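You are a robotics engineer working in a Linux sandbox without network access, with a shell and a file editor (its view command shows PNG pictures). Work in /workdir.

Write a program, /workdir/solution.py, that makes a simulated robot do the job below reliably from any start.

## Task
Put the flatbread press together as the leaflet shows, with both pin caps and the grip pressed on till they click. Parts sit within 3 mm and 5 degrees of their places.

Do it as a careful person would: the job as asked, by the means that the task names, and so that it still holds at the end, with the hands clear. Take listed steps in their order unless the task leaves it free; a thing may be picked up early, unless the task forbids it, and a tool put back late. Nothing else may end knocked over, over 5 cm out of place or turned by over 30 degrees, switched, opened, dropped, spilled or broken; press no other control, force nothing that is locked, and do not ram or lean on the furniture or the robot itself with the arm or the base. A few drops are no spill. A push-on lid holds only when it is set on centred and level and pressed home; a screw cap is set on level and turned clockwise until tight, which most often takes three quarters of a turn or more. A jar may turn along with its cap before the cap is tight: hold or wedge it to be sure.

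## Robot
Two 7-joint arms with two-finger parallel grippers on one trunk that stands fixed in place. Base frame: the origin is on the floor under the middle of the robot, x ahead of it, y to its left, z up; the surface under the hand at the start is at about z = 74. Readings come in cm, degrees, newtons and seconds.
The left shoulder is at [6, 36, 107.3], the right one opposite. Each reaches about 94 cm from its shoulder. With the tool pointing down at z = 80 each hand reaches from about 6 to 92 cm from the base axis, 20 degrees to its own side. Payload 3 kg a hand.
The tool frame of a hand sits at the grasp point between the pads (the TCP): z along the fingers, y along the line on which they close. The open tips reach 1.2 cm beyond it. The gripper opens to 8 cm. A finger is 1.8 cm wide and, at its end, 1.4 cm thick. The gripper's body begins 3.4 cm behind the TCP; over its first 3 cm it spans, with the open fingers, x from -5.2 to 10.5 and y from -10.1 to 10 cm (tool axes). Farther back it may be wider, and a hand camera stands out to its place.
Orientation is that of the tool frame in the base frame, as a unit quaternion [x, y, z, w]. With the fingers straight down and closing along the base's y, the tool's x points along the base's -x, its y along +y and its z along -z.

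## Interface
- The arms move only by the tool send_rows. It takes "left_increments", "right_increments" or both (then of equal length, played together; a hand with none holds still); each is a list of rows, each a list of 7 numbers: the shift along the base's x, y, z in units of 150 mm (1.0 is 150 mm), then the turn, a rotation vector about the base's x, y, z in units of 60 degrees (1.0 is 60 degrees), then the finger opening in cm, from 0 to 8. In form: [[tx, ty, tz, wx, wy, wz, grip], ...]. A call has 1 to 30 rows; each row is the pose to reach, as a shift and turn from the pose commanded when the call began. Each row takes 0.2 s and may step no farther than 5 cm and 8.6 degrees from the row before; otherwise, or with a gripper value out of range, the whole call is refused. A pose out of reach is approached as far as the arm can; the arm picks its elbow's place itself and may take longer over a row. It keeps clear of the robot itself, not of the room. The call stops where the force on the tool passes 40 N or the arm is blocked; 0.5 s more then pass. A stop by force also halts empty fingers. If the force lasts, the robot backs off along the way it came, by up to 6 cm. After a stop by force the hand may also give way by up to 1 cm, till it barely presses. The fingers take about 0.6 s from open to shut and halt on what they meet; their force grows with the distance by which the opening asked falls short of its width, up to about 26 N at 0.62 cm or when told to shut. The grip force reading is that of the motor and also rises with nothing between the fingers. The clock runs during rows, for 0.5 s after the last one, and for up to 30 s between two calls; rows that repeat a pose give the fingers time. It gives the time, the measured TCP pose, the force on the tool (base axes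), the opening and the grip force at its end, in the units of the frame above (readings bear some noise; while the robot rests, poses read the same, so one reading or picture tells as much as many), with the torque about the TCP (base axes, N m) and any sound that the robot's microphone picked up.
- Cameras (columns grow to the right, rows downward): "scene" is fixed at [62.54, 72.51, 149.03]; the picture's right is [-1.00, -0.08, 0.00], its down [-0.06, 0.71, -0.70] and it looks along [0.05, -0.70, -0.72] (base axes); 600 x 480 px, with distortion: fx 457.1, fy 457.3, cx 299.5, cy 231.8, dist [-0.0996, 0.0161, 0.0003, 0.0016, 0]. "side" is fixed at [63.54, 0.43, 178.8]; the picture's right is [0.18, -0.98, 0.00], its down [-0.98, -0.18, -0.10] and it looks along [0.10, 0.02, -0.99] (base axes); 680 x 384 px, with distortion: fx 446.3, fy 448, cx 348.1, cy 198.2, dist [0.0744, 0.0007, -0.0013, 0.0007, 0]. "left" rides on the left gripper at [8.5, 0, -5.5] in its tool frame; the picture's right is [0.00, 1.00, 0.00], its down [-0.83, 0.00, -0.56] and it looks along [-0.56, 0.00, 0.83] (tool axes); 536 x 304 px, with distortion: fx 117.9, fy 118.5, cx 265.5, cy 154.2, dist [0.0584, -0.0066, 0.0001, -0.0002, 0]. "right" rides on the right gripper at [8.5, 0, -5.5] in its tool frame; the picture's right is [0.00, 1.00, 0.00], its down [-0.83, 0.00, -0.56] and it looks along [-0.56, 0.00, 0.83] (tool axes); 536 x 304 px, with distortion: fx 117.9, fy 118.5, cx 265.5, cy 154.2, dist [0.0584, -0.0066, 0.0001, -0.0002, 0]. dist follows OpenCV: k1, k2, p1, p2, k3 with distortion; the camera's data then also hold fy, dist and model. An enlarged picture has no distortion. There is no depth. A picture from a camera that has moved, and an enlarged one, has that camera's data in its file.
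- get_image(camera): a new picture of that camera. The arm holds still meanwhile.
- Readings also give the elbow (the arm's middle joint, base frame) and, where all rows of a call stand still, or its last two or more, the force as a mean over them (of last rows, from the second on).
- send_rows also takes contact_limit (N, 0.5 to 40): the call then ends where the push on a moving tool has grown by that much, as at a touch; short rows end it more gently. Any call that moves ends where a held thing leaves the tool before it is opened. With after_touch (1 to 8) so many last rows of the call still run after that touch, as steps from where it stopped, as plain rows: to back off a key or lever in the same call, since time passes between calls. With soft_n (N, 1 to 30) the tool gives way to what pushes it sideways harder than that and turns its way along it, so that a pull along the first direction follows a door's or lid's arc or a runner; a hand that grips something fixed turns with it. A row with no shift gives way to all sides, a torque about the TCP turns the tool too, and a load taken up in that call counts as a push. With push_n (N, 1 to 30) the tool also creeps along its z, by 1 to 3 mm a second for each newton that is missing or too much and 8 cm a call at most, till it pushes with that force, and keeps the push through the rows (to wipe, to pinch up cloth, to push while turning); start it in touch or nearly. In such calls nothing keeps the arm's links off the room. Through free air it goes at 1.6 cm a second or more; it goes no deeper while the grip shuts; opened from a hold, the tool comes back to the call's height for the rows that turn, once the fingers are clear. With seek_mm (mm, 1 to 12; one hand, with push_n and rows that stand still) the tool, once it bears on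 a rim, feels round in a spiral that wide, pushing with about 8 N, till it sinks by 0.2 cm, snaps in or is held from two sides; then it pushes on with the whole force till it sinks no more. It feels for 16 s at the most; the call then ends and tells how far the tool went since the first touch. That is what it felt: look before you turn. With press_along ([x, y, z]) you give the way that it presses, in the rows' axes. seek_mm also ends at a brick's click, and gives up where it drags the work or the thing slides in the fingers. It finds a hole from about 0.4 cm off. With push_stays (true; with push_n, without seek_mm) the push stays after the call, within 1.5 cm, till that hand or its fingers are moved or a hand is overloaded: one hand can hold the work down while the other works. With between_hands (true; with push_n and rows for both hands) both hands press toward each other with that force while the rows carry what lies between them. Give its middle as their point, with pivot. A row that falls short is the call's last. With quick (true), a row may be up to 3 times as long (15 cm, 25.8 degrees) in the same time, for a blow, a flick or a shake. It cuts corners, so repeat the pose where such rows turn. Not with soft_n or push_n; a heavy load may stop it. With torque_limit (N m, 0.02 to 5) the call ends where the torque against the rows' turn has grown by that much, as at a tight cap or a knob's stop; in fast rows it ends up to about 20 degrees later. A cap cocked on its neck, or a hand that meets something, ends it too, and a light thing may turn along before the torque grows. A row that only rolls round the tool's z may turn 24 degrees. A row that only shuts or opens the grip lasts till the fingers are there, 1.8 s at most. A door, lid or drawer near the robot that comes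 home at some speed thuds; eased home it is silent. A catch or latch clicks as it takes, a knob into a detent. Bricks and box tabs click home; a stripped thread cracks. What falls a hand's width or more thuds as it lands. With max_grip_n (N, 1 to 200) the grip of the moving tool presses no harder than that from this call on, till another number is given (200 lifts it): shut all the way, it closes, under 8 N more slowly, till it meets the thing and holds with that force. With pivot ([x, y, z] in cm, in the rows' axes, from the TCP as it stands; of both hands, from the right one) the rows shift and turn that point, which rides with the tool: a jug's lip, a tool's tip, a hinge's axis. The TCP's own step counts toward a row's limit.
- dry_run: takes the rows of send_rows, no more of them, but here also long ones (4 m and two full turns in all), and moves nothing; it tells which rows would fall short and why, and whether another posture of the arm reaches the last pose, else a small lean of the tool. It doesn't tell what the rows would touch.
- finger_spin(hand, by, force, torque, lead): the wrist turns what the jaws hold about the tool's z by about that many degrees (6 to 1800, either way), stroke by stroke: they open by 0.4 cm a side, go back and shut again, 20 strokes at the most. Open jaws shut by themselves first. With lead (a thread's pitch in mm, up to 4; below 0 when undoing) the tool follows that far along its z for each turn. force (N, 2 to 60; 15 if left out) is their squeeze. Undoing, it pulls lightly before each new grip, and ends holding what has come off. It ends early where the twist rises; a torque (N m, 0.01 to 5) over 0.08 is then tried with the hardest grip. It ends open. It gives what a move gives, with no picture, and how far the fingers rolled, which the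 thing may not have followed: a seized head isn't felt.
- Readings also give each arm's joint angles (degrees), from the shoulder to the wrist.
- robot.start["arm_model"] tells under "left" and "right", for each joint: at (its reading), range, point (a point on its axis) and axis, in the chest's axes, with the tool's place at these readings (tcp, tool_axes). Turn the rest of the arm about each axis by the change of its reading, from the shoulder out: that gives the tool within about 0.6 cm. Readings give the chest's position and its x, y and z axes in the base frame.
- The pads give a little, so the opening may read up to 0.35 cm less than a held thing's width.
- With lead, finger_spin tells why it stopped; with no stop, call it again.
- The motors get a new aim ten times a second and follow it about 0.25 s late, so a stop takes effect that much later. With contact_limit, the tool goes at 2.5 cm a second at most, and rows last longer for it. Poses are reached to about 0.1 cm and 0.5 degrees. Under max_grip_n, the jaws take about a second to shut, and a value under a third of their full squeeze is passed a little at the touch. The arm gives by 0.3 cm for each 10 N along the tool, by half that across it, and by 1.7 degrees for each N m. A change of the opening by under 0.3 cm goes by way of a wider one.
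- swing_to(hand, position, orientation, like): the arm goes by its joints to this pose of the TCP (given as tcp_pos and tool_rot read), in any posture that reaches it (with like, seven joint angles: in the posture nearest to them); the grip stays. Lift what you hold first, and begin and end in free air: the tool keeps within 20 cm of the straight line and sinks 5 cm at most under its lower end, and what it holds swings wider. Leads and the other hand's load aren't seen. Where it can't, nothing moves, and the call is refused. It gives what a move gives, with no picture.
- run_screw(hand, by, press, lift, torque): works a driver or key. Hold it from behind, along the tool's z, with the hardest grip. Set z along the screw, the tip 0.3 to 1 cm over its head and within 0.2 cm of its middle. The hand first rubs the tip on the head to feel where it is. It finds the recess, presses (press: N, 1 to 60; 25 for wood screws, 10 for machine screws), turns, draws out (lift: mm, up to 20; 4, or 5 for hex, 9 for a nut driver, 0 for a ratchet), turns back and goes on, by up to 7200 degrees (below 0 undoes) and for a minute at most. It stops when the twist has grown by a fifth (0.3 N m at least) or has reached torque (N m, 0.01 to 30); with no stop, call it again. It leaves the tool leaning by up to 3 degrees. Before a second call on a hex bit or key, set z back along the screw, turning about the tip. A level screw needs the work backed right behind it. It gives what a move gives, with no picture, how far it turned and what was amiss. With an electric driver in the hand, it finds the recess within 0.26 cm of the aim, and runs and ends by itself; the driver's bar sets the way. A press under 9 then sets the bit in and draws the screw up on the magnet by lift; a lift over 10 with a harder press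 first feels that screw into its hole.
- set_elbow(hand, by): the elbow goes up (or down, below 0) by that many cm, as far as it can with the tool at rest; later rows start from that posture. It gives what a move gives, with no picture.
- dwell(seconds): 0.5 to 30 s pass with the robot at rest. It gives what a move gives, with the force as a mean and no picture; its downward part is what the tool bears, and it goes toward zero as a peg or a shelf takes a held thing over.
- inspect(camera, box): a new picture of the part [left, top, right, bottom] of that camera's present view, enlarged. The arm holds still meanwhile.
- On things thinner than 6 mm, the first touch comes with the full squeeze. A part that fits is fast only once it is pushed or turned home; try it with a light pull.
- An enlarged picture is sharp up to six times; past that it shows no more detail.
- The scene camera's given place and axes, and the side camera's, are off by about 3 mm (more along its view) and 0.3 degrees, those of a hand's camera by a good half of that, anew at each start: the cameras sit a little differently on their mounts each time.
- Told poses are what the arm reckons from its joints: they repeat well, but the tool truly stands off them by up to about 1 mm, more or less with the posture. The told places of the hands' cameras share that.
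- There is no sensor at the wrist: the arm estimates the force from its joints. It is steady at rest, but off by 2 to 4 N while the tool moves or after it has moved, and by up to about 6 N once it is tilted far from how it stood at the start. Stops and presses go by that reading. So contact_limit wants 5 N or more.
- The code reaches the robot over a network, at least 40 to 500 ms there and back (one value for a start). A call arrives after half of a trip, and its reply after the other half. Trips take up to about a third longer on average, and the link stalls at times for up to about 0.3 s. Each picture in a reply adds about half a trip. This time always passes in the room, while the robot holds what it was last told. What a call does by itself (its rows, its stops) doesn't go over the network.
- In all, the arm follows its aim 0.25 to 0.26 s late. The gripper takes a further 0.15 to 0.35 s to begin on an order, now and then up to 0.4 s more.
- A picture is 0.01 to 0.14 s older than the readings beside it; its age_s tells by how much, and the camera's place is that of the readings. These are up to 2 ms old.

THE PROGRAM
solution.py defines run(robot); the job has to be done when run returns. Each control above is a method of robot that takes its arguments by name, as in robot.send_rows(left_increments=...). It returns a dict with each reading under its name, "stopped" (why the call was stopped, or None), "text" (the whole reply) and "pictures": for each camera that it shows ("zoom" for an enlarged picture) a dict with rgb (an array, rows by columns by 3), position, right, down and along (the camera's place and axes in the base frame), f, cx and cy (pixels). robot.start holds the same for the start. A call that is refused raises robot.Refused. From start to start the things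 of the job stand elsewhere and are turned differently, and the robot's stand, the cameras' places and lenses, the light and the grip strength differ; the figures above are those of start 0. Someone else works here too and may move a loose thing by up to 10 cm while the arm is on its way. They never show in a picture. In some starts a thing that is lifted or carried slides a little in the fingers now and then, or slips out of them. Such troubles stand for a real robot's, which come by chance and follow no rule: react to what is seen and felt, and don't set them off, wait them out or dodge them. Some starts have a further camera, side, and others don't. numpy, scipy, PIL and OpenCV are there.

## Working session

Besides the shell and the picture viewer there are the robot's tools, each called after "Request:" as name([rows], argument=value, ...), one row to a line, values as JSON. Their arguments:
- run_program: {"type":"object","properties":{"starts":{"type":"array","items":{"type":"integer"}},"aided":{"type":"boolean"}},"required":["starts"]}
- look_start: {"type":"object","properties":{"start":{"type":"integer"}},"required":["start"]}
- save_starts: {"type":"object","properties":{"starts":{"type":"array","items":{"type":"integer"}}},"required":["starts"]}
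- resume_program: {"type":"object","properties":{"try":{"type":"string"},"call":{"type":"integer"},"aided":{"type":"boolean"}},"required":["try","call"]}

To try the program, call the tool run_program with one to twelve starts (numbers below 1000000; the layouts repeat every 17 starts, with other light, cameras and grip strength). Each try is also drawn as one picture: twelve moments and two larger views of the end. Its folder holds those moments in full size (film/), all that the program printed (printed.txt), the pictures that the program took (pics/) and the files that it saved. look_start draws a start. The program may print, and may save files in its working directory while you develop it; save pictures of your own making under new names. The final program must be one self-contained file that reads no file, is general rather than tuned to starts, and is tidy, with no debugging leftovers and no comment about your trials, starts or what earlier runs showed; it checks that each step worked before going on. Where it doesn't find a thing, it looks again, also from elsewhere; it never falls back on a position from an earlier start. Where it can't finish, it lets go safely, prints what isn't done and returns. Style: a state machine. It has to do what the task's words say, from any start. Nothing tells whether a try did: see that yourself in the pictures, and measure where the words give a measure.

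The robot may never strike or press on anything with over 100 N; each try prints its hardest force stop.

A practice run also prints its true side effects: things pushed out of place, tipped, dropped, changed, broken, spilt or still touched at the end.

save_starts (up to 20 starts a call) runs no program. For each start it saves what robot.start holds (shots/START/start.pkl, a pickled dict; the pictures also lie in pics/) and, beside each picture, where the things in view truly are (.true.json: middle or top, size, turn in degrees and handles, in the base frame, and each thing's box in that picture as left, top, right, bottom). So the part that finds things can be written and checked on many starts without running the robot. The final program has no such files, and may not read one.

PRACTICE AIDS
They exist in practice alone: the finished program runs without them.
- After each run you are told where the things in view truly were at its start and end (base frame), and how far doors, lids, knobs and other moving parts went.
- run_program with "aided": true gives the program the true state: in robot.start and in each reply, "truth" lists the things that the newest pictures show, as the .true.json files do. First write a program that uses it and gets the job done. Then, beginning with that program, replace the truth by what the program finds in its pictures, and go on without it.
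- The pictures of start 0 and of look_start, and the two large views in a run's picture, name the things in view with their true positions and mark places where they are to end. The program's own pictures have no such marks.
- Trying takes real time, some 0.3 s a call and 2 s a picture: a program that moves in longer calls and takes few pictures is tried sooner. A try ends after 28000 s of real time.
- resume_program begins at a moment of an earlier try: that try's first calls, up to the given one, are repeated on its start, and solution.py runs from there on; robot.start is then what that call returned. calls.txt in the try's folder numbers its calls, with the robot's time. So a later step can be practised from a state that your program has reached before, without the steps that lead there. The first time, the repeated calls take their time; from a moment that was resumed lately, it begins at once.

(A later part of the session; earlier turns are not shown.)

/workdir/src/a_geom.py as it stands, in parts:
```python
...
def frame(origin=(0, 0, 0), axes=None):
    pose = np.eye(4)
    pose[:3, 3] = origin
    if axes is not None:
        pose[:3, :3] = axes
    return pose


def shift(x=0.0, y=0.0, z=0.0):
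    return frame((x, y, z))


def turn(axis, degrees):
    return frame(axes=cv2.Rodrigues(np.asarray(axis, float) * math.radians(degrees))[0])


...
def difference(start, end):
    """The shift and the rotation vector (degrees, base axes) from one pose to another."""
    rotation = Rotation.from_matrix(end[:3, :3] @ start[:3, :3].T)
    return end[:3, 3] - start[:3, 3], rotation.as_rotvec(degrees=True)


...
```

```bash
cd /workdir && cat src/_head.py src/a_geom.py src/c_vision.py && cat dev/mech.py && sed -n '/^def run/,$p' dev/exp2.py
```

```text
"""Assembles the flatbread press: plate, pin, cap, lever, pin, cap, grip."""

import collections
import itertools
import math

import cv2
import numpy as np
from scipy.spatial.transform import Rotation
# ---------------------------------------------------------------- geometry

X, Y, Z = np.eye(3)


def frame(origin=(0, 0, 0), axes=None):
    pose = np.eye(4)
    pose[:3, 3] = origin
    if axes is not None:
        pose[:3, :3] = axes
    return pose


def shift(x=0.0, y=0.0, z=0.0):
    return frame((x, y, z))


def turn(axis, degrees):
    return frame(axes=cv2.Rodrigues(np.asarray(axis, float) * math.radians(degrees))[0])


def inverse(pose):
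    return frame(-pose[:3, :3].T @ pose[:3, 3], pose[:3, :3].T)


def apply(pose, points):
    return np.asarray(points, float) @ pose[:3, :3].T + pose[:3, 3]


def unit(vector):
    return vector / np.maximum(np.linalg.norm(vector, axis=-1, keepdims=True), 1e-12)


def along(origin, direction):
    """The pose at origin whose x is the direction and whose y is level."""
    x = unit(np.asarray(direction, float))
    y = unit(np.cross(Z, x)) if abs(x[2]) < 0.999 else Y
    return frame(origin, np.column_stack([x, y, np.cross(x, y)]))


def heading(pose):
    return math.degrees(math.atan2(pose[1, 0], pose[0, 0]))


def difference(start, end):
    """The shift and the rotation vector (degrees, base axes) from one pose to another."""
    rotation = Rotation.from_matrix(end[:3, :3] @ start[:3, :3].T)
    return end[:3, 3] - start[:3, 3], rotation.as_rotvec(degrees=True)


def apart(start, end):
    """Distance and angle between two poses."""
    offset, rotation = difference(start, end)
    return np.linalg.norm(offset), np.linalg.norm(rotation)


def nudged(pose, offset, rotation=(0, 0, 0)):
    """The pose shifted, and turned about its own origin, in base axes."""
    return frame(pose[:3, 3] + offset, turn(rotation, 1)[:3, :3] @ pose[:3, :3])


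class Solid:
    """A box, or a cylinder along its own x, with slightly rounded edges."""

    def __init__(self, pose, half, is_round, colour, bevel):
        self.pose, self.half = pose, np.asarray(half, float)
        self.is_round, self.colour, self.bevel = is_round, colour, bevel

    def at(self, pose):
        return Solid(pose @ self.pose, self.half, self.is_round, self.colour, self.bevel)

    def outline(self, eye, spacing):
        """Points of the silhouette as seen from the eye, and their outward normals."""
        half = np.maximum(self.half - self.bevel, 1e-3)
        eye = apply(inverse(self.pose), eye)
        edges = self._round_edges if self.is_round else self._box_edges
        points, tangents = (np.concatenate(a) for a in zip(*edges(eye, half, spacing)))
        normals = unit(np.cross(tangents, points - eye))
        normals *= np.sign(np.sum(normals * points, axis=1))[:, None]
        return apply(self.pose, points + self.bevel * normals), normals @ self.pose[:3, :3].T

    @staticmethod
    def _line(middle, axis, half_length, spacing):
        count = int(2 * half_length / spacing + 0.5)
        steps = ((np.arange(count) + 0.5) / max(count, 1) * 2 - 1) * half_length
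        return middle + np.outer(steps, axis), np.tile(axis, (count, 1))

    def _box_edges(self, eye, half, spacing):
        yield np.zeros((0, 3)), np.zeros((0, 3))
        for i, a, b in itertools.product(range(3), (-1, 1), (-1, 1)):
            j, k = (i + 1) % 3, (i + 2) % 3
            if (a * eye[j] > half[j]) != (b * eye[k] > half[k]):
                middle = np.zeros(3)
                middle[j], middle[k] = a * half[j], b * half[k]
                yield self._line(middle, np.eye(3)[i], half[i], spacing)

    def _round_edges(self, eye, half, spacing):
        length, radius = half[:2]
        angles = np.linspace(0, 2 * np.pi, int(2 * np.pi * self.half[1] / spacing) + 4)[:-1]
        radial = np.outer(np.cos(angles), Y) + np.outer(np.sin(angles), Z)
        for end in (-1, 1):
            rim = radial[(radial @ eye > radius) != (end * eye[0] > length)]
            yield rim * radius + end * length * X, np.cross(X, rim)
        away = math.hypot(eye[1], eye[2])
        for side in (-1, 1) if away > radius else ():
            angle = math.atan2(eye[2], eye[1]) + side * math.acos(radius / away)
            middle = radius * (math.cos(angle) * Y + math.sin(angle) * Z)
            yield self._line(middle, X, length, spacing)

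    def skin(self, spacing):
        """Points spread over the surface."""
        counts = np.ceil(2 * self.half / spacing).astype(int) + (2 if self.is_round else 1)
        grid = np.stack(np.meshgrid(*(np.linspace(-1, 1, n) for n in counts)), -1).reshape(-1, 3)
        grid = grid[np.abs(grid).max(axis=1) > 0.999]
        if self.is_round:
            grid[:, 1:] = unit(grid[:, 1:]) * np.abs(grid[:, 1:]).max(axis=1, keepdims=True)
        return apply(self.pose, grid * self.half)

    def distance(self, points):
        """Signed distance of the points from the surface."""
        local = np.abs((points - self.pose[:3, 3]) @ self.pose[:3, :3])
        if self.is_round:
            local = np.stack([local[..., 0], np.hypot(local[..., 1], local[..., 2])], -1)
        over = local - self.half[:local.shape[-1]]
        return np.linalg.norm(np.maximum(over, 0), axis=-1) + np.minimum(over.max(axis=-1), 0)

    def hit(self, eye, rays):
        """How far along each unit ray it is met; infinite for a miss."""
        eye = apply(inverse(self.pose), eye)
        rays = rays @ self.pose[:3, :3] + 1e-12
        slabs = 1 if self.is_round else 3
        middle = -eye[:slabs] / rays[:, :slabs]
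        reach = self.half[:slabs] / np.abs(rays[:, :slabs])
        near, far = (middle - reach).max(axis=1), (middle + reach).min(axis=1)
        if self.is_round:
            square = np.sum(rays[:, 1:] ** 2, axis=1)
            middle = -(rays[:, 1:] @ eye[1:]) / square
            reach = middle ** 2 - (eye[1:] @ eye[1:] - self.half[1] ** 2) / square
            reach = np.sign(reach) * np.sqrt(np.abs(reach))
            near, far = np.maximum(near, middle - reach), np.minimum(far, middle + reach)
        return np.where((near < far) & (near > 0), near, np.inf)


def block(xs, ys, zs, colour="", bevel=0.08):
    spans = np.array([xs, ys, zs], float)
    return Solid(frame(spans.mean(axis=1)), np.ptp(spans, axis=1) / 2, False, colour, bevel)


def rod(start, end, radius, colour="", bevel=0.06):
    start, end = np.array(start, float), np.array(end, float)
    half = (np.linalg.norm(end - start) / 2, radius, radius)
    return Solid(along((start + end) / 2, end - start), half, True, colour, bevel)


def placed(solids, pose):
    return [solid.at(pose) for solid in solids]


def ray_depths(solids, eye, points):
    """For each solid, how far from the eye it is met on the way toward each point."""
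    rays = unit(points - eye)
    return np.array([solid.hit(eye, rays) for solid in solids])
# ---------------------------------------------------------------- pictures

def shades(rgb):
    """Redness, yellowness and log brightness of white-balanced pixels."""
    r, g, b = np.moveaxis(rgb, -1, 0)
    return (r - g) / (r + g + 20), (g - b) / (g + b + 20), np.log((r + g + b) / 3 + 10)


def ramp(value, zero, one):
    return np.clip((value - zero) / (one - zero), 0, 1)


def edge_likeness(colour, inside, outside):
    """How much a step between two colours looks like the border of a thing of that colour."""
    red, yellow, light = shades(inside)
    d_red, d_yellow, d_light = (a - b for a, b in zip((red, yellow, light), shades(outside)))
    tint, d_tint = np.hypot(red, yellow), np.hypot(d_red, d_yellow)
    if colour == "red":
        return ramp(d_red, 0.04, 0.18) * ramp(red, 0.12, 0.25)
    if colour == "yellow":
        return ramp(d_yellow, 0.05, 0.18) * ramp(yellow, 0.22, 0.38)
    if colour == "wood":
        return ramp(d_red + d_yellow, 0.02, 0.12)
    if colour == "black":
        step = np.maximum(ramp(d_tint, 0.03, 0.12), ramp(-d_light, 0.1, 0.5))
        return step * ramp(tint, 0.2, 0.1) * ramp(light, 5.25, 4.85)
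    step = np.maximum(ramp(d_tint, 0.02, 0.09), 0.8 * ramp(np.abs(d_light), 0.04, 0.3))
    return step * ramp(tint, 0.36, 0.22)


class Picture:
    """A white-balanced picture, its camera, and what is known to stand in its way."""

    def __init__(self, data, pose=None, gains=(1, 1, 1), screens=()):
        self.rgb = cv2.GaussianBlur(data["rgb"] * np.float32(gains), (0, 0), 0.7)
        self.pose = self.told_pose(data) if pose is None else pose
        self.eye = self.pose[:3, 3]
        self.focal = np.array([data["f"], data.get("fy", data["f"])])
        self.centre = np.array([data["cx"], data["cy"]])
        self.lens = data.get("dist", (0, 0))
        self.size = np.array(self.rgb.shape[1::-1])
        self.screens = list(screens)

    @staticmethod
    def told_pose(data):
        axes = np.column_stack([data["right"], data["down"], data["along"]])
        return frame(data["position"], Rotation.from_matrix(axes).as_matrix())

    def project(self, points):
        local = (np.asarray(points, float) - self.eye) @ self.pose[:3, :3]
        flat = local[..., :2] / np.maximum(local[..., 2:], 1e-3)
        square = np.minimum(np.sum(flat ** 2, axis=-1, keepdims=True), 6.0)
        return flat * (1 + self.lens[0] * square + self.lens[1] * square ** 2) * self.focal + self.centre

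    def contains(self, pixels, margin=3):
        return np.all((pixels > margin) & (pixels < self.size - 1 - margin), axis=-1)

    def sample(self, pixels):
        flat = np.float32(pixels).reshape(len(pixels), -1, 2)
        rgb = cv2.remap(self.rgb, flat, None, cv2.INTER_LINEAR, borderMode=cv2.BORDER_REPLICATE)
        return rgb.reshape(*pixels.shape[:-1], 3)


class Contour:
    """The visible outline of some solids in a picture, and the edges found across it."""

    def __init__(self, picture, solids, others, reach, spacing):
        eye = picture.eye
        outlines = [solid.outline(eye, spacing) for solid in solids]
        points, normals = (np.concatenate(a) for a in zip(*outlines))
        owner = np.repeat(np.arange(len(solids)), [len(o[0]) for o in outlines])
        everything = [*solids, *others, *picture.screens]
        palette = np.array([solid.colour for solid in everything])
        colours = palette[owner]
        depth = np.linalg.norm(points - eye, axis=1)
        front = ray_depths(everything, eye, points)
        front[owner, np.arange(len(owner))] = np.inf
        aside = (2.5 * depth / picture.focal[0] + 0.06)[:, None] * normals
        beside = ray_depths(everything, eye, points + aside)
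        blends_in = np.isfinite(beside.min(axis=0)) & (palette[beside.argmin(axis=0)] == colours)
        keep = (front.min(axis=0) > depth - 0.02) & (beside.min(axis=0) > depth - 0.3) & ~blends_in
        keep &= (colours != "") & picture.contains(picture.project(points), 5)
        self.points, self.normals, self.owner = points[keep], normals[keep], owner[keep]
        self.pixels = picture.project(self.points)
        self.scale = np.zeros(0)
        self.offsets = self.weights = np.zeros((0, 1))
        if keep.any():
            self._search(picture, colours[keep], reach)

    def _search(self, picture, colours, reach):
        tangents = unit(np.cross(self.normals, self.points - picture.eye))
        tangents = unit(picture.project(self.points + 0.01 * tangents) - self.pixels)
        across = tangents[:, ::-1] * (1, -1)
        moved = picture.project(self.points + 0.01 * self.normals) - self.pixels
        scale = np.sum(moved * across, axis=1) / 0.01
        across, self.scale = across * np.sign(scale)[:, None], np.abs(scale)
        span = int(np.clip(reach * np.median(self.scale), 4, 80))
        steps = np.arange(-span - 3, span + 4)
        lines = self.pixels[:, None] + steps[:, None] * across[:, None]
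        rgb = np.mean([picture.sample(lines + k * tangents[:, None]) for k in (-1.5, 0, 1.5)], axis=0)
        slope = np.linalg.norm(rgb[:, 3:-1] - rgb[:, 1:-3], axis=2)
        before, here, after = slope[:, :-2], slope[:, 1:-1], slope[:, 2:]
        peaks = (here > before) & (here >= after) & (here > 5)
        fine = 0.5 * (after - before) / np.maximum(2 * here - before - after, 1e-6)
        self.offsets = (steps[3:-3] + np.clip(fine, -0.5, 0.5)) / self.scale[:, None]
        inside, outside = (rgb[:, :-6] + rgb[:, 1:-5]) / 2, (rgb[:, 6:] + rgb[:, 5:-1]) / 2
        sharp = ramp(here / (np.linalg.norm(outside - inside, axis=2) + 1), 0.2, 0.45)
        self.weights = peaks * sharp
        for colour in set(colours):
            rows = colours == colour
            self.weights[rows] *= edge_likeness(colour, inside[rows], outside[rows])

    def match(self, expected, width):
        """For each point, the offset of the edge near the expected one, and the trust in it."""
        width = np.maximum(width, 1.0 / self.scale)[:, None]
        near = self.weights * np.exp(-0.5 * ((self.offsets - expected[:, None]) / width) ** 2)
        sharp = near ** 2
        return np.sum(sharp * self.offsets, axis=1) / (sharp.sum(axis=1) + 1e-9), near.max(axis=1)


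Fit = collections.namedtuple("Fit", "pose quality seen")


def fit_pose(pictures, solids, guess, spread, others=(), reach=0.8, spacing=0.25):
    """Moves the solids from the guessed pose till their outline lies on the pictures' edges.

    spread tells how far the guess may be off: cm along, then degrees about, its own axes.
    The quality is the share of the outline that found an edge; seen is its length in view.
    """
    spread = np.maximum(np.r_[spread[:3], np.radians(spread[3:])], 1e-5)
    to_own = np.kron(np.eye(2), guess[:3, :3].T)
    stiffness = to_own.T @ np.diag(spread ** -2.0) @ to_own
    pose, total, trust = guess, np.zeros(6), np.zeros(0)
    for width in np.geomspace(reach / 2, 0.03, 5):
        contours = [Contour(p, placed(solids, pose), others, 2.5 * width, spacing) for p in pictures]
        slopes = [np.hstack([c.normals, np.cross(c.points - pose[:3, 3], c.normals)]) for c in contours]
        stacked = np.vstack(slopes)
        if len(stacked) < 6:
            return Fit(guess, 0.0, 0.0)
        noise = 1.0 / np.concatenate([c.scale for c in contours]) + width
        step = np.zeros(6)
        for _ in range(5):
            matches = [c.match(s @ step, width) for c, s in zip(contours, slopes)]
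            offsets, trust = (np.concatenate(a) for a in zip(*matches))
            weighted = stacked.T * trust / noise ** 2
            step = np.linalg.solve(weighted @ stacked + stiffness, weighted @ offsets - stiffness @ total)
        total += step
        pose = nudged(pose, step[:3], np.degrees(step[3:]))
    return Fit(pose, float(np.mean(ramp(trust, 0.02, 0.3))), len(trust) * spacing)
DOWN=turn(Y,180)
def tool(p,yaw,phi=0,roll=0):
    return frame(p)@turn(Z,yaw)@turn(X,roll)@turn(Y,phi)@DOWN
class H:
    def __init__(s,robot,n):
        s.r=robot;s.n=n;s.read(robot.start);s.aim=s.pose;s.g=8.0
    def read(s,r):
        s.pose=frame(r[s.n+'_tcp_pos'],Rotation.from_quat(r[s.n+'_tool_rot']).as_matrix())
    def go(s,T=None,g=None,step=4.,hold=0,tag='',**kw):
        T=s.aim if T is None else T
        if g is not None:s.g=g
        d,w=difference(s.aim,T)
        n=min(30-hold,max(1,math.ceil(np.linalg.norm(d)/step),math.ceil(np.linalg.norm(w)/8)))
        rows=[[float(x) for x in[*(d*k/n/15),*(w*k/n/60),s.g]] for k in list(range(1,n+1))+[n]*hold]
        r=s.r.send_rows(**{s.n+'_increments':rows},**kw);s.read(r)
        e=difference(T,s.pose)
        s.aim=T if not r['stopped'] and np.linalg.norm(e[0])<.6 else s.pose
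        extra=[l for l in r['text'].split('\n') if not l.startswith(('left_','right_','chest','t:','left joints','right joints'))]
        print(tag,s.n,np.round(T[:3,3],2),'err',np.round(e[0],2),np.round(e[1],1),'F',r[s.n+'_contact_force'],'gap',r[s.n+'_finger_gap'],r[s.n+'_gripper_force'],r['stopped'] or '',extra or '')
        return r
def truth(robot,name):
    r=robot.get_image(camera='side')
    print('   TRUTH',[(t['centre'],t['yaw'],t['tilt']) for t in r['truth'] if t['name']==name])
def up(T,h): return shift(z=h)@T
def both(L,R,dl,dr,n=1,tag='',**kw):
    rows={h.n+'_increments':[[float(x) for x in[*(np.array(d)*k/n/15),0,0,0,h.g]] for k in range(1,n+1)] for h,d in((L,dl),(R,dr))}
    r=L.r.send_rows(**rows,**kw)
    for h,d in((L,dl),(R,dr)):
        h.read(r);h.aim=h.pose if r['stopped'] else shift(*d)@h.aim
    extra=[l for l in r['text'].split('\n') if not l.startswith(('left_','right_','chest','t:','left joints','right joints','stops so'))]
    print(tag,r['left_tcp_pos'],r['left_contact_force'],r['right_tcp_pos'],r['right_contact_force'],extra or '')
    return r
def run(robot):
    L,R=H(robot,'left'),H(robot,'right')
    Yb=3.55
    g=tool((66.39,28.56,76.7),-48.4)@shift(-.6)
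    L.go(up(g,8),4);L.go(g);L.go(g=0,tag='grasp');L.go(up(g,8))
    t=tool((72.6,Yb,78.7),0)
    L.go(up(t,7));L.go(up(t,2.5));truth(robot,'press plate')
    L.go(up(t,-.3),step=.3,contact_limit=8,tag='place');L.go(g=3);L.go(up(t,10));L.go(tool((70,25,92),-90))
    def pin(p,x,z,roll):
        g=tool(p,95-180,10)
        R.go(up(g,8),4);R.go(g);R.go(g=0,tag='grasp');R.go(up(g,8))
        t=tool((x,Yb-3.45,z),-90,10,roll)
        R.go(shift(0,-7.5,6)@t);R.go(shift(0,-7.3,0)@t)
        R.go(shift(0,.2,0)@t,step=.3,contact_limit=8,tag='ins')
        R.go(g=4);R.go(shift(-3,-5,8)@t);truth(robot,'hinge pin')
    def cap(p,x,z,roll,d):
        g=tool(p,-89,-10,3)@shift(z=-d)
        L.go(up(g,8),4);L.go(up(g,2));L.go(g,step=.5);L.go(g=0,tag='grasp');L.go(up(g,8));truth(robot,'pin cap')
        b=tool((x,Yb-4.35-.5,z),-90,35,roll)@shift(-.4,0,-.6)
        R.go(shift(0,-2,6)@b,0);R.go(shift(0,-1.2,0)@b);R.go(shift(0,.5,0)@b,step=.1,contact_limit=5,tag='back')
        t=tool((x,Yb+3.6,z),-90,-10,roll)@shift(z=-d)
        L.go(shift(0,3,6)@t);L.go(shift(0,2.2,0)@t,tag='pre');truth(robot,'pin cap')
        robot.inspect(camera='left',box=[190,160,340,260])
        robot.inspect(camera='right',box=[130,30,400,220])
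        for y in(1.4,1,.7,.5): L.go(shift(0,y,0)@t,step=.2,contact_limit=12,tag='cap%.1f'%y)
        for k in range(12):
            r=both(L,R,(0,-.1,0),(0,.07,0),tag='sq')
            if 'click' in r['text'] or r['left_contact_force'][1]>32: break
        truth(robot,'pin cap');truth(robot,'hinge pin')
        both(L,R,(0,.3,0),(0,-.3,0),2,tag='ease')
        R.go(shift(0,-1.5,0)@R.aim)
        L.go(shift(0,.6,0)@L.aim,step=.1,contact_limit=6,tag='pull');truth(robot,'press base')
        L.go(g=4);L.go(shift(-2,2,8)@L.aim);truth(robot,'pin cap');truth(robot,'hinge pin')
        R.go(shift(-2,-2,8)@R.aim);L.go(tool((70,25,92),-90))
    pin((68.53,-32.62,77),82.4,77.6,15)
    cap((84.06,23.87,76.6),82.4,77.6,14,.6)
    g=shift(59.22,-18.07,77)@turn(Z,5.1)@tool((8,0,.6),0)
    R.go(up(g,8),4);R.go(g);R.go(g=0,tag='grasp');R.go(up(g,8));truth(robot,'press lever')
    t=tool((61.6+8,Yb,81.2),0)
    R.go(up(t,4.5));R.go(up(t,2.6));robot.inspect(camera='right',box=[100,30,440,260])
    R.go(up(t,-.4),step=.3,contact_limit=6,tag='place');R.go(g=3);R.go(up(t,8));truth(robot,'press lever')
    pin((68.53-7.47,-32.62-.66,77),61.6,80.6,0)
    cap((83.98,30.87,76.6),61.6,80.6,0,.5)
    g=shift(77.3,-26.5,77)@turn(Z,5.1)@tool((-1,0,0),0,-20)
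    R.go(up(g,8),4.5);R.go(g,tag='at');R.go(g=0,tag='grasp');R.go(up(g,8));truth(robot,'lever grip')
    t=tool((61.6+16.5+3.75-1,Yb,80.6),0,-20,12)
    R.go(shift(5,0,3)@t);R.go(shift(5,0,0)@t,tag='pre');truth(robot,'lever grip')
    robot.inspect(camera='right',box=[180,130,350,260])
    for x in(4.3,3.8,2,1,.6,.4,.2,0,-.2,-.4,-.6):
        r=R.go(shift(x,0,0)@t,step=.3,contact_limit=20,tag='grip%.1f'%x)
        if 'click' in r['text'] or r['right_contact_force'][0]>32: break
    truth(robot,'lever grip');truth(robot,'press base')
    R.go(g=4);R.go(shift(-3,0,8)@R.aim)
```

```bash
cd /workdir
cat > dev/mech.py <<'EOF'
DOWN=turn(Y,180)
np.set_printoptions(suppress=True,precision=2)
def tool(p,yaw,phi=0,roll=0):
    return frame(p)@turn(Z,yaw)@turn(X,roll)@turn(Y,phi)@DOWN
def extra(r): return [l[:150] for l in r['text'].split('\n') if not l.startswith(('left_','right_','chest','t:','left joints','right joints','stops so'))]
class H:
    def __init__(s,robot,n):
        s.r=robot;s.n=n;s.read(robot.start);s.g=8.0
    def read(s,r):
        s.pose=frame(r[s.n+'_tcp_pos'],Rotation.from_quat(r[s.n+'_tool_rot']).as_matrix());s.gap=r[s.n+'_finger_gap'];s.F=np.array(r[s.n+'_contact_force']);s.gf=r[s.n+'_gripper_force']
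    def go(s,T=None,g=None,step=3.,hold=0,tag='',**kw):
        T=s.pose if T is None else T
        if g is not None:s.g=g
        d,w=difference(s.pose,T)
        n=min(30-hold,max(1,math.ceil(np.linalg.norm(d)/step),math.ceil(np.linalg.norm(w)/8)))
        rows=[[float(x) for x in[*(d*k/n/15),*(w*k/n/60),s.g]] for k in list(range(1,n+1))+[n]*hold]
        r=s.r.send_rows(**{s.n+'_increments':rows},**kw);s.read(r)
        e=difference(T,s.pose);x=extra(r)
        if 'as was asked' in (r['stopped'] or ''): x=['TOUCH']+[l for l in x if 'as was asked' not in l]
        if tag or x:print(tag,s.n[0],s.pose[:3,3],'err',e[0],'F',s.F,'gap',s.gap,s.gf,x or '')
        return r
    def by(s,d,**kw): return s.go(shift(*d)@s.pose,**kw)
def truth(robot,*names):
    r=robot.inspect(camera='side',box=[150,40,550,300])
    print('   TRUTH',[(t['name'][-5:],t['centre'],t['yaw'],t['tilt']) for t in r['truth'] if t['name'] in names])
def up(T,h): return shift(z=h)@T
def both(L,R,dl,dr,n=1,tag='',**kw):
    rows={h.n+'_increments':[[float(x) for x in[*(np.array(d)*k/n/15),0,0,0,h.g]] for k in range(1,n+1)] for h,d in((L,dl),(R,dr))}
    r=L.r.send_rows(**rows,**kw)
    L.read(r);R.read(r)
    print(tag,r['left_tcp_pos'],r['left_contact_force'],r['right_tcp_pos'],r['right_contact_force'],extra(r) or '')
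    return r
EOF
cat > dev/exp3.py <<'EOF'
def run(robot):
    L,R=H(robot,'left'),H(robot,'right')
    Yb=3.55
    def pick(h,g,w=4):
        for k in range(4):
            h.go(up(g,6),w);h.go(up(g,6),w);h.go(up(g,1));h.go(g);h.go(g=0);h.go(up(g,6),step=1.5,tag='lifted')
            if h.gap>1 and h.gf>20:return
    pick(L,tool((66.39,28.56,76.7),-48.4)@shift(-.6))
    t=tool((72.6,Yb,78.7),0)
    L.go(up(t,5));L.go(up(t,2.5))
    L.go(up(t,-.3),step=.3,contact_limit=8,tag='place');L.go(g=3);L.go(up(t,10));L.go(tool((70,25,92),-90))
    def pin(p,x,z,roll):
        pick(R,tool(p,95-180,10))
        t=tool((x,Yb-3.45,z),-90,10,roll)
        R.go(shift(0,-7.5,6)@t)
        for dx,dz in ((0,.15),(0,.25),(0,-.15),(0,-.25),(.15,0),(-.15,0)) if x>80 else ():
            R.go(shift(dx,-7.1,dz)@t);R.go(shift(dx,-7.0,dz)@t);R.go(shift(dx,-4.5,dz)@t,step=.3,contact_limit=7,tag='try %.2f %.2f'%(dx,dz));R.by((0,-(R.pose[1,3]-t[1,3]+7.2),0))
        R.go(shift(0,-7.3,0)@t);R.go(shift(0,-7.,0)@t)
        R.go(shift(0,.2,0)@t,step=.3,contact_limit=8,tag='ins')
        R.go(g=4);R.go(shift(-3,-5,8)@t);truth(robot,'hinge pin','press base')
    def cap(p,x,z,roll):
        g=tool(p,-89,0,0)
        L.go(up(g,8),4);L.go(up(g,2),3)
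        for d in (.5,.65,.8,.95,1.1):
            L.go(up(g,d),3,step=.5);L.go(g=0,tag='grasp%.2f'%d)
            if L.gap<1.98:break
            L.go(g=3)
        d=L.pose[2,3]-76.6
        L.go(up(g,6),step=1.5,tag='lifted');truth(robot,'pin cap')
        b=tool((x,Yb-4.35-.5,z),-90,35,roll)@shift(-.4,0,-.6)
        R.go(shift(0,-2,6)@b,0);R.go(shift(0,-1.2,0)@b);R.go(shift(0,.5,0)@b,step=.1,contact_limit=5,tag='back')
        t=tool((x,Yb+3.6,z),-90,0,roll)@shift(z=-d)
        L.go(shift(0,3,6)@t);L.go(shift(0,2.4,0)@t);L.go(shift(0,2.2,0)@t,tag='pre');truth(robot,'pin cap')
        robot.inspect(camera='left',box=[190,160,340,260])
        robot.inspect(camera='right',box=[130,30,400,220])
        for dx,dz in ((0,.15),(0,.25),(0,-.15),(0,-.25),(.15,0),(-.15,0)) if x<80 else ():
            L.go(shift(dx,2.1,dz)@t);L.go(shift(dx,2.0,dz)@t);L.go(shift(dx,.7,dz)@t,step=.2,contact_limit=7,tag='try %.2f %.2f'%(dx,dz));L.by((0,1.5,0))
        L.go(shift(0,2.,0)@t)
        L.go(shift(0,.5,0)@t,step=.2,contact_limit=8,tag='cap')
        for k in range(16):
            r=both(L,R,(0,-.1,0),(0,.05,0),tag='sq')
            if 'click' in r['text'] or r['left_contact_force'][1]>33: break
        truth(robot,'pin cap','hinge pin')
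        both(L,R,(0,.2,0),(0,-.3,0),2,tag='ease')
        R.by((0,-1.5,0))
        L.by((0,.6,0),step=.1,contact_limit=6,tag='pull');truth(robot,'press base')
        L.go(g=4);L.by((-2,2,8));truth(robot,'pin cap','hinge pin')
        R.by((-2,-2,8));L.go(tool((70,25,92),-90))
    pin((68.53,-32.62,77),82.4,77.6,15)
    cap((84.06,23.87,76.6),82.4,77.6,14)
    pick(R,shift(59.22,-18.07,77)@turn(Z,5.1)@tool((8,0,.6),0))
    t=tool((61.6+8,Yb,81.2),0)
    R.by((0,0,2));R.go(up(t,4.5));R.go(up(t,2.6))
    R.go(up(t,-.4),step=.3,contact_limit=6,tag='place');R.go(g=3);R.go(up(t,8));truth(robot,'press lever')
    pin((68.53-7.47,-32.62-.66,77),61.6,80.6,0)
    cap((83.98,30.87,76.6),61.6,80.6,0)
    pick(R,shift(77.3,-26.5,77)@turn(Z,5.1)@tool((-1,0,0),0,-35),4.5)
    t=tool((61.6+16.5+3.75-1,Yb,80.6),0,-35,15)
    R.go(shift(5,0,3)@t);R.go(shift(5,0,0)@t);R.go(shift(5,0,0)@t,tag='pre');truth(robot,'lever grip','press lever')
    robot.inspect(camera='right',box=[180,130,350,260])
    for dy,dz in ((0,.2),(0,.35),(0,-.2),(0,-.35),(-.25,0)):
        R.go(shift(5,dy,dz)@t);R.go(shift(4.9,dy,dz)@t);R.go(shift(3,dy,dz)@t,step=.2,contact_limit=7,tag='try %.2f %.2f'%(dy,dz));R.by((t[0,3]+5-R.pose[0,3],0,0))
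    R.go(shift(4.9,0,0)@t);R.go(shift(.8,0,0)@t,step=.3,contact_limit=8,tag='grip')
    for k in range(18):
        r=R.by((-.12,0,0),tag='grip')
        if 'click' in r['text'] or r['right_contact_force'][0]>30: break
    truth(robot,'lever grip','press base')
    R.by((.8,0,0),step=.1,contact_limit=20,tag='pull')
    R.go(g=4);R.go(shift(-3,0,8)@R.pose)
EOF
cat src/_head.py src/a_geom.py dev/mech.py dev/exp3.py > solution.py
```

```text
(no output)
```

Request:
run_program(starts=[5], aided=true)

```text
start 5: the program ran to its end; ended at 329 s after 258 calls; force stops 7, the hardest at 54 N; side effects: none; picture: runs/011_start5/film.png
truly, at the start (base frame, cm): press plate middle [67.6, 27.2, 76.0], turned -138.0 degrees; press lever middle [69.2, -17.2, 77.0], turned -85.0 degrees; hinge pin middle [68.3, -29.4, 77.0], turned -90.0 degrees; hinge pin middle [60.8, -30.1, 77.0], turned -90.0 degrees; pin cap middle [84.1, 23.8, 76.6], turned 91.0 degrees; pin cap middle [84.0, 30.8, 76.6], turned 91.0 degrees; lever grip middle [77.3, -26.5, 77.0], turned -85.0 degrees; parts board middle [69.6, -24.7, 75.5], turned -85.0 degrees; press base middle [72.0, 3.5, 77.8], turned -90.0 degrees
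truly, at the end (base frame, cm): press plate middle [73.7, 3.1, 78.0], turned -88.0 degrees; press lever middle [63.9, 2.5, 81.5], turned 180.0 degrees; hinge pin middle [82.4, 3.1, 77.5], turned -179.0 degrees; hinge pin middle [61.6, 3.1, 80.5], turned -180.0 degrees; pin cap middle [82.3, 6.9, 77.6], turned -179.0 degrees; pin cap middle [61.6, 6.9, 80.5], turned -180.0 degrees; lever grip middle [88.8, 7.5, 75.2], turned 10.0 degrees; press base middle [72.0, 3.3, 77.8], turned -90.0 degrees; press leaflet middle [100.0, 6.0, 87.3], turned -89.0 degrees; cap rest middle [84.0, 27.4, 75.1], turned -89.0 degrees; parts board middle [69.6, -24.7, 75.5], turned -85.0 degrees
top); the commanded pose is now the me']
try 0.00 -0.20 r [85.8   3.63 82.56] err [1.95 0.08 2.16] F [ 0.2 -0.8  3.5] gap 2.31 39.7 ['TOUCH']
 r [85.93  3.77 82.25] err [0.18 0.22 2.  ] F [ 0.7 -0.9  3.1] gap 2.31 40.1 ['stopped in row 1 (right hand): the force on the tool passed its limit at 54 N (the readings are from after the stop); the commanded pose is now the me']
try 0.00 -0.35 r [85.6   3.74 82.28] err [1.75 0.19 2.03] F [1.3 0.9 1. ] gap 2.31 39.7 ['TOUCH']
try -0.25 0.00 r [85.79  3.7  82.35] err [1.94 0.4  1.75] F [-0.4 -0.7  0.2] gap 2.31 39.7 ['stopped in row 3 (right hand): the force on the tool passed its limit at 43 N (the readings are from after the stop); the commanded pose is now the me']
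grip r [85.06  3.58 81.87] err [3.41 0.03 1.27] F [-0.1  2.4 -2.3] gap 2.31 39.8 ['TOUCH']
grip r [84.9   3.59 81.85] err [-0.04  0.01 -0.02] F [-1.   3.  -2.7] gap 2.31 39.9 
grip r [84.8   3.56 81.86] err [ 0.02 -0.03  0.01] F [-1.1  1.9 -3.2] gap 2.31 40.1 
grip r [84.65  3.56 81.86] err [-0.03  0.    0.  ] F [-0.4  1.4 -2.1] gap 2.31 40.6 
grip r [84.53  3.61 81.87] err [0.   0.05 0.01] F [ 0.8 -0.4 -2.2] gap 2.31 39.5 
grip r [84.43  3.52 81.87] err [ 0.02 -0.09  0.  ] F [ 0.3 -0.2 -1.2] gap 2.31 40.2 
grip r [84.3   3.57 81.88] err [-0.01  0.05  0.01] F [ 0.7 -0.2 -1.4] gap 2.31 39.8 
grip r [84.13  3.56 81.93] err [-0.05 -0.01  0.05] F [-0.5  0.3 -1.4] gap 2.31 40.3 
grip r [84.05  3.5  81.86] err [ 0.04 -0.06 -0.07] F [-0.1 -0.7  0.9] gap 2.31 39.4 
grip r [84.    3.57 81.87] err [0.07 0.07 0.01] F [ 0.6 -1.4  0.3] gap 2.31 39.7 
grip r [83.82  3.6  81.91] err [-0.06  0.03  0.04] F [ 0.9  0.  -0.3] gap 2.31 39.9 
grip r [83.73  3.55 81.92] err [ 0.03 -0.05  0.01] F [ 0.4  0.1 -0.1] gap 2.31 40.1 
grip r [83.59  3.54 81.95] err [-0.02 -0.01  0.03] F [ 0.4 -1.1 -1.2] gap 2.31 39.6 
grip r [83.43  3.6  81.91] err [-0.04  0.06 -0.04] F [ 0.1 -0.4 -0.5] gap 2.31 40.0 
grip r [83.35  3.53 81.89] err [ 0.04 -0.07 -0.02] F [0.3 0.1 0.6] gap 2.31 39.8 
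grip r [83.28  3.58 81.88] err [ 0.05  0.05 -0.01] F [ 0.7 -0.8 -0.1] gap 2.31 39.9 
grip r [83.05  3.58 81.85] err [-0.11  0.   -0.03] F [ 0.6 -1.4  0.9] gap 2.31 40.2 
grip r [83.02  3.58 81.88] err [0.09 0.   0.03] F [ 2.  -0.8  1.6] gap 2.31 39.9 
grip r [82.83  3.6  81.96] err [-0.07  0.02  0.08] F [2.2 0.8 1.7] gap 2.31 40.0 
   TRUTH [(' grip', [83.9, 3.6, 81.9], -90.0, 93), (' base', [72.0, 3.3, 77.8], -90.0, 0)]
pull r [83.63  3.6  81.78] err [ 0.    0.   -0.18] F [-0.9  0.   0.3] gap 2.31 40.1
```

```bash
cd /workdir && grep -v '^grip r' runs/011_start5/printed.txt | cut -c1-210
```

```text
lifted l [66.79 28.1  82.77] err [ 0.   -0.01  0.07] F [2.  1.1 0.8] gap 0.0 31.3 
lifted l [66.79 28.11 82.68] err [ 0.   -0.   -0.02] F [ 1.9  0.7 -4. ] gap 1.39 40.2 
place l [72.63  3.54 78.68] err [ 0.03 -0.01  0.28] F [-0.3  1.  -4.6] gap 1.39 39.9 ['TOUCH']
lifted r [ 68.53 -32.57  83.03] err [0.   0.05 0.03] F [-0.2 -0.6  0.1] gap 1.86 39.8 
try 0.00 0.15 r [82.34 -4.32 77.7 ] err [-0.06  0.08 -0.05] F [-2.6 -2.9 -1.5] gap 1.86 40.1 
try 0.00 0.25 r [82.36 -4.39 77.77] err [-0.04  0.01 -0.08] F [-0.2 -2.5 -2.6] gap 1.86 40.3 
try 0.00 -0.15 r [82.41 -4.29 77.5 ] err [0.01 0.11 0.05] F [-2.  -2.   1.6] gap 1.86 40.3 
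try 0.00 -0.25 r [82.42 -4.47 77.37] err [ 0.02 -0.07  0.02] F [-2.8 -1.1  0. ] gap 1.86 39.3 
try 0.15 0.00 r [82.49 -6.07 77.49] err [-0.06 -1.67 -0.11] F [-2.4 -1.6 -3.6] gap 1.86 40.1 ['TOUCH']
try -0.15 0.00 r [82.28 -4.36 77.61] err [0.03 0.04 0.01] F [ 0.1 -2.7 -2.7] gap 1.86 39.8 
ins r [82.4  -0.05 77.61] err [ 0.   -0.35  0.01] F [-1.1 -4.4 -0.3] gap 1.86 39.7 ['TOUCH']
   TRUTH [('e pin', [82.4, 3.2, 77.6], -179.0, 90), ('e pin', [60.8, -30.1, 77.0], -95.0, 90), (' base', [72.0, 3.5, 77.8], -90.0, 0)]
 l [84.22 23.85 80.29] err [ 0.16 -0.02  1.69] F [0.6 0.1 1.1] gap 2.99 0.0 ['stopped in row 3 (left hand): the force on the tool passed its limit at 40 N (the readings are from after the stop); the commanded p
grasp0.50 l [83.99 23.83 77.12] err [0.   0.   0.04] F [-0.3  1.1  1.1] gap 2.12 40.0 
grasp0.65 l [84.07 23.88 77.23] err [0.   0.   0.01] F [0.2 0.6 1.2] gap 2.12 39.8 
grasp0.80 l [84.04 23.85 77.47] err [ 0.03 -0.02  0.07] F [0.6 0.3 0.9] gap 1.89 39.4 
lifted l [84.11 23.86 82.63] err [ 0.05 -0.01  0.03] F [0.6 0.5 1. ] gap 1.89 39.8 
   TRUTH [('n cap', [84.1, 23.9, 81.8], 6.0, 90), ('n cap', [83.9, 30.9, 76.6], 2.0, 90)]
back r [82.45 -2.11 77.85] err [ 0.11 -0.64 -0.  ] F [-1.7 -0.2  1.3] gap 0.0 31.4 ['TOUCH']
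pre l [82.13  9.41 78.48] err [-0.06  0.06  0.04] F [1.1 0.6 0.3] gap 1.89 40.1 
   TRUTH [('n cap', [82.3, 9.4, 77.7], -180.0, 90), ('n cap', [83.9, 30.9, 76.6], 2.0, 90)]
cap l [82.15  7.69 78.42] err [-0.04  0.04 -0.02] F [2.2 0.4 0.2] gap 1.89 39.8 
sq [82.12, 7.57, 78.42] [2.1, 0.7, -0.1] [82.39, -2.1, 77.82] [-1.3, 0.6, 0.8] 
sq [82.18, 7.48, 78.42] [1.7, 0.4, 0.0] [82.38, -2.11, 77.73] [-0.9, 0.8, 1.2] 
sq [82.16, 7.31, 78.42] [1.8, 0.7, -0.1] [82.38, -2.12, 77.73] [-1.0, 0.9, 1.4] 
sq [82.21, 7.31, 78.39] [1.8, 2.3, -0.2] [82.43, -2.1, 77.73] [-0.7, -0.6, 1.8] 
sq [82.22, 7.23, 78.39] [2.0, 2.4, -0.1] [82.45, -2.1, 77.76] [-1.1, 0.0, 2.3] ['heard: snap']
sq [82.24, 7.22, 78.39] [2.8, 3.8, 0.2] [82.46, -2.09, 77.75] [-2.3, -2.0, 1.9] 
sq [82.24, 7.19, 78.38] [2.7, 5.4, 0.2] [82.47, -2.13, 77.74] [-2.9, -2.6, 2.2] 
sq [82.24, 7.15, 78.37] [1.4, 6.3, 0.1] [82.46, -2.15, 77.77] [-1.0, -3.9, 1.5] 
sq [82.25, 7.15, 78.39] [1.4, 7.9, 1.0] [82.5, -2.14, 77.78] [-1.8, -6.6, 1.1] 
sq [82.23, 7.11, 78.38] [1.8, 12.0, 0.5] [82.5, -2.2, 77.76] [-3.3, -11.7, 0.4] 
sq [82.26, 7.12, 78.4] [0.3, 10.7, 1.1] [82.53, -2.2, 77.75] [-3.0, -10.0, 0.2] 
sq [82.28, 7.1, 78.4] [-2.8, 11.4, 1.5] [82.53, -2.22, 77.75] [-1.0, -10.6, 0.7] 
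sq [82.27, 7.1, 78.4] [-1.4, 14.3, 1.5] [82.54, -2.22, 77.75] [-1.1, -11.1, 0.3] 
sq [82.27, 7.09, 78.4] [-0.6, 16.9, 1.2] [82.56, -2.22, 77.75] [-2.4, -14.5, 1.1] 
sq [82.27, 7.09, 78.4] [-3.6, 17.9, 2.3] [82.57, -2.23, 77.75] [-2.4, -15.3, 1.1] 
sq [82.27, 7.09, 78.4] [-3.3, 20.9, 3.1] [82.57, -2.22, 77.75] [-2.3, -15.6, 0.0] 
   TRUTH [('e pin', [82.5, 3.3, 77.6], 180.0, 90), ('e pin', [60.8, -30.1, 77.0], -95.0, 90), ('n cap', [82.5, 7.1, 77.6], 180.0, 90), ('n cap', [83.9, 30.9, 76.6], 2.0, 90)]
ease [82.27, 7.09, 78.4] [-0.3, 15.6, 1.4] [82.57, -2.23, 77.75] [-1.3, -10.4, -0.4] 
pull l [82.23  6.88 78.47] err [-0.04 -0.81  0.07] F [ 3.   1.8 -0.7] gap 1.89 40.1 
   TRUTH [(' base', [72.0, 3.4, 77.8], -91.0, 0)]
   TRUTH [('e pin', [82.4, 3.1, 77.6], 180.0, 90), ('e pin', [60.8, -30.1, 77.0], -95.0, 90), ('n cap', [82.4, 6.9, 77.6], 180.0, 90), ('n cap', [83.9, 30.9, 76.6], 2.0, 90)]
lifted r [ 67.16 -17.35  83.59] err [-0.03  0.01 -0.01] F [-1.2 -1.1 -3.3] gap 1.59 40.2 
place r [69.58  3.62 83.28] err [-0.02  0.07  2.48] F [-1.2 -1.3 -0.8] gap 1.59 40.2 ['TOUCH']
   TRUTH [('lever', [71.6, 3.6, 81.2], -92.0, 95)]
lifted r [ 61.1  -33.36  83.06] err [ 0.04 -0.08  0.06] F [-1.2 -0.7 -1.4] gap 1.87 39.9 
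ins r [61.59 -0.05 80.56] err [-0.01 -0.35 -0.04] F [-0.7 -3.1  0.6] gap 1.86 39.9 ['TOUCH']
   TRUTH [('e pin', [82.4, 3.1, 77.6], 180.0, 90), ('e pin', [61.6, 3.1, 80.5], 180.0, 90), (' base', [72.0, 3.4, 77.8], -91.0, 0)]
grasp0.50 l [84.06 30.86 77.14] err [0.   0.   0.02] F [1.1 0.3 0.6] gap 2.12 40.2 
grasp0.65 l [83.92 30.9  77.26] err [ 0.   -0.01  0.  ] F [1.2 0.5 0.1] gap 2.12 40.2 
grasp0.80 l [83.99 30.89 77.41] err [0.   0.01 0.02] F [1.6 0.3 0.4] gap 1.9 40.2 
lifted l [83.92 30.88 82.56] err [-0.06  0.01 -0.04] F [0.6 0.2 0.5] gap 1.9 39.9 
   TRUTH [('n cap', [82.4, 6.9, 77.6], 180.0, 90), ('n cap', [83.9, 30.8, 81.8], -174.0, 89)]
back r [61.67 -2.1  80.87] err [ 0.07 -0.63  0.01] F [-1.2 -2.8  1.7] gap 0.0 31.7 ['TOUCH']
pre l [61.61  9.29 81.33] err [ 0.01 -0.06 -0.08] F [0.9 0.7 1. ] gap 1.9 40.5 
   TRUTH [('n cap', [82.4, 6.9, 77.6], 180.0, 90), ('n cap', [61.6, 9.2, 80.6], -175.0, 89)]
try 0.00 0.15 l [61.59  7.83 81.49] err [-0.01 -0.02 -0.07] F [ 1.5  1.3 -2. ] gap 1.9 39.9 
try 0.00 0.25 l [61.6   7.99 81.55] err [ 0.    0.14 -0.11] F [ 2.1  3.  -3.3] gap 1.9 40.3 
try 0.00 -0.15 l [61.67  7.91 81.27] err [0.07 0.06 0.01] F [1.2 0.  0.4] gap 1.9 39.5 
try 0.00 -0.25 l [61.61  7.92 81.29] err [0.01 0.07 0.13] F [0.2 0.7 3.4] gap 1.9 39.8 
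try 0.15 0.00 l [61.77  7.87 81.4 ] err [ 0.02  0.02 -0.01] F [-0.4  1.4  0.8] gap 1.9 39.7 
try -0.15 0.00 l [61.5   7.9  81.41] err [0.05 0.05 0.  ] F [3.5 2.7 0.6] gap 1.9 39.9 
cap l [61.59  7.69 81.39] err [-0.01  0.04 -0.02] F [1.4 0.9 0.7] gap 1.9 40.3 
sq [61.57, 7.52, 81.46] [2.0, 1.3, 0.3] [61.66, -2.1, 80.87] [-2.6, -1.0, 0.7] 
sq [61.58, 7.53, 81.42] [1.9, 0.4, 0.2] [61.63, -2.09, 80.87] [-2.0, -2.7, 0.2] 
sq [61.55, 7.46, 81.39] [2.2, 2.3, 0.5] [61.64, -2.08, 80.88] [-3.6, -4.2, 0.8] 
sq [61.58, 7.33, 81.4] [3.4, 2.4, 0.0] [61.65, -2.08, 80.87] [-3.6, -5.9, 1.1] ['heard: snap']
sq [61.58, 7.34, 81.39] [1.9, 4.7, 1.0] [61.65, -2.08, 80.87] [-2.9, -6.0, 1.0] 
sq [61.58, 7.3, 81.41] [1.3, 7.9, 1.2] [61.67, -2.11, 80.86] [-4.4, -7.9, 2.2] 
sq [61.6, 7.31, 81.41] [-0.2, 10.0, 1.8] [61.69, -2.09, 80.87] [-4.1, -8.9, 1.7] 
sq [61.58, 7.29, 81.41] [0.9, 10.7, 1.7] [61.69, -2.12, 80.87] [-4.3, -9.7, 2.3] 
sq [61.61, 7.26, 81.39] [-0.3, 12.5, 2.4] [61.69, -2.14, 80.87] [-3.9, -11.1, 2.3] 
sq [61.62, 7.22, 81.39] [-1.3, 15.4, 2.6] [61.68, -2.18, 80.86] [-4.9, -13.3, 3.3] 
sq [61.63, 7.21, 81.39] [-1.4, 16.0, 2.8] [61.69, -2.19, 80.87] [-5.4, -13.3, 3.2] 
sq [61.64, 7.21, 81.37] [-1.9, 18.3, 2.7] [61.69, -2.2, 80.87] [-4.9, -14.2, 2.3] 
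sq [61.64, 7.21, 81.37] [-3.4, 22.2, 2.2] [61.69, -2.2, 80.87] [-5.0, -16.5, 1.8] 
sq [61.64, 7.21, 81.37] [-1.3, 19.2, 1.5] [61.72, -2.2, 80.87] [-6.3, -17.0, 2.6] 
sq [61.66, 7.2, 81.36] [-2.9, 24.7, 2.6] [61.75, -2.2, 80.89] [-4.9, -17.2, -0.4] 
sq [61.67, 7.19, 81.34] [-3.5, 25.8, 1.9] [61.77, -2.2, 80.9] [-5.2, -18.7, -0.1] 
   TRUTH [('e pin', [82.4, 3.1, 77.6], 180.0, 90), ('e pin', [61.6, 3.3, 80.6], 178.0, 90), ('n cap', [82.4, 6.9, 77.6], 180.0, 90), ('n cap', [61.7, 7.1, 80.6], 179.0, 90)]
ease [61.67, 7.19, 81.34] [-1.6, 21.4, 1.3] [61.76, -2.22, 80.9] [-2.3, -12.4, -1.0] 
pull l [61.58  6.93 81.38] err [-0.09 -0.86  0.04] F [ 2.7  3.1 -2.2] gap 1.9 40.2 
   TRUTH [(' base', [72.0, 3.3, 77.8], -90.0, 0)]
   TRUTH [('e pin', [82.4, 3.1, 77.6], -179.0, 90), ('e pin', [61.6, 3.1, 80.5], 180.0, 90), ('n cap', [82.3, 6.9, 77.6], -180.0, 90), ('n cap', [61.6, 6.9, 80.5], 180.0, 90)]
lifted r [ 76.34 -26.68  82.98] err [ 0.04 -0.09 -0.02] F [-0.7  0.6 -1.8] gap 2.31 39.8 
pre r [86.09  3.65 82.8 ] err [0.24 0.1  2.2 ] F [-0.6  0.2  1.3] gap 2.31 40.5 ['stopped in row 1 (right hand): the force on the tool passed its limit at 50 N (the readings are from after the stop); the comman
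   TRUTH [('lever', [71.2, 2.7, 81.2], -180.0, 96), (' grip', [87.1, 3.7, 82.6], -90.0, 94)]
 r [85.75  3.8  82.68] err [0.   0.25 1.88] F [-0.7  0.4  2. ] gap 2.31 40.0 ['stopped in row 1 (right hand): the force on the tool passed its limit at 46 N (the readings are from after the stop); the commanded
try 0.00 0.20 r [85.59  3.77 82.72] err [1.74 0.22 1.92] F [-3.  -0.5  2.5] gap 2.31 39.3 ['TOUCH']
 r [85.99  3.72 82.81] err [0.24 0.17 1.86] F [-5.2 -5.3 15.3] gap 2.31 39.7 ['stopped in row 1 (right hand): the force on the tool passed its limit at 47 N (the readings are from after the stop); the commanded
try 0.00 0.35 r [85.5   3.66 82.69] err [1.65 0.11 1.74] F [0.2 0.5 2.8] gap 2.31 40.1 ['TOUCH']
 r [85.93  3.68 82.54] err [0.18 0.13 2.14] F [-0.2  0.9  0.7] gap 2.31 40.1 ['stopped in row 1 (right hand): the force on the tool passed its limit at 45 N (the readings are from after the stop); the commanded
try 0.00 -0.20 r [85.8   3.63 82.56] err [1.95 0.08 2.16] F [ 0.2 -0.8  3.5] gap 2.31 39.7 ['TOUCH']
 r [85.93  3.77 82.25] err [0.18 0.22 2.  ] F [ 0.7 -0.9  3.1] gap 2.31 40.1 ['stopped in row 1 (right hand): the force on the tool passed its limit at 54 N (the readings are from after the stop); the commanded
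try 0.00 -0.35 r [85.6   3.74 82.28] err [1.75 0.19 2.03] F [1.3 0.9 1. ] gap 2.31 39.7 ['TOUCH']
try -0.25 0.00 r [85.79  3.7  82.35] err [1.94 0.4  1.75] F [-0.4 -0.7  0.2] gap 2.31 39.7 ['stopped in row 3 (right hand): the force on the tool passed its limit at 43 N (the readings are from after the stop);
   TRUTH [(' grip', [83.9, 3.6, 81.9], -90.0, 93), (' base', [72.0, 3.3, 77.8], -90.0, 0)]
pull r [83.63  3.6  81.78] err [ 0.    0.   -0.18] F [-0.9  0.   0.3] gap 2.31 40.1 
```

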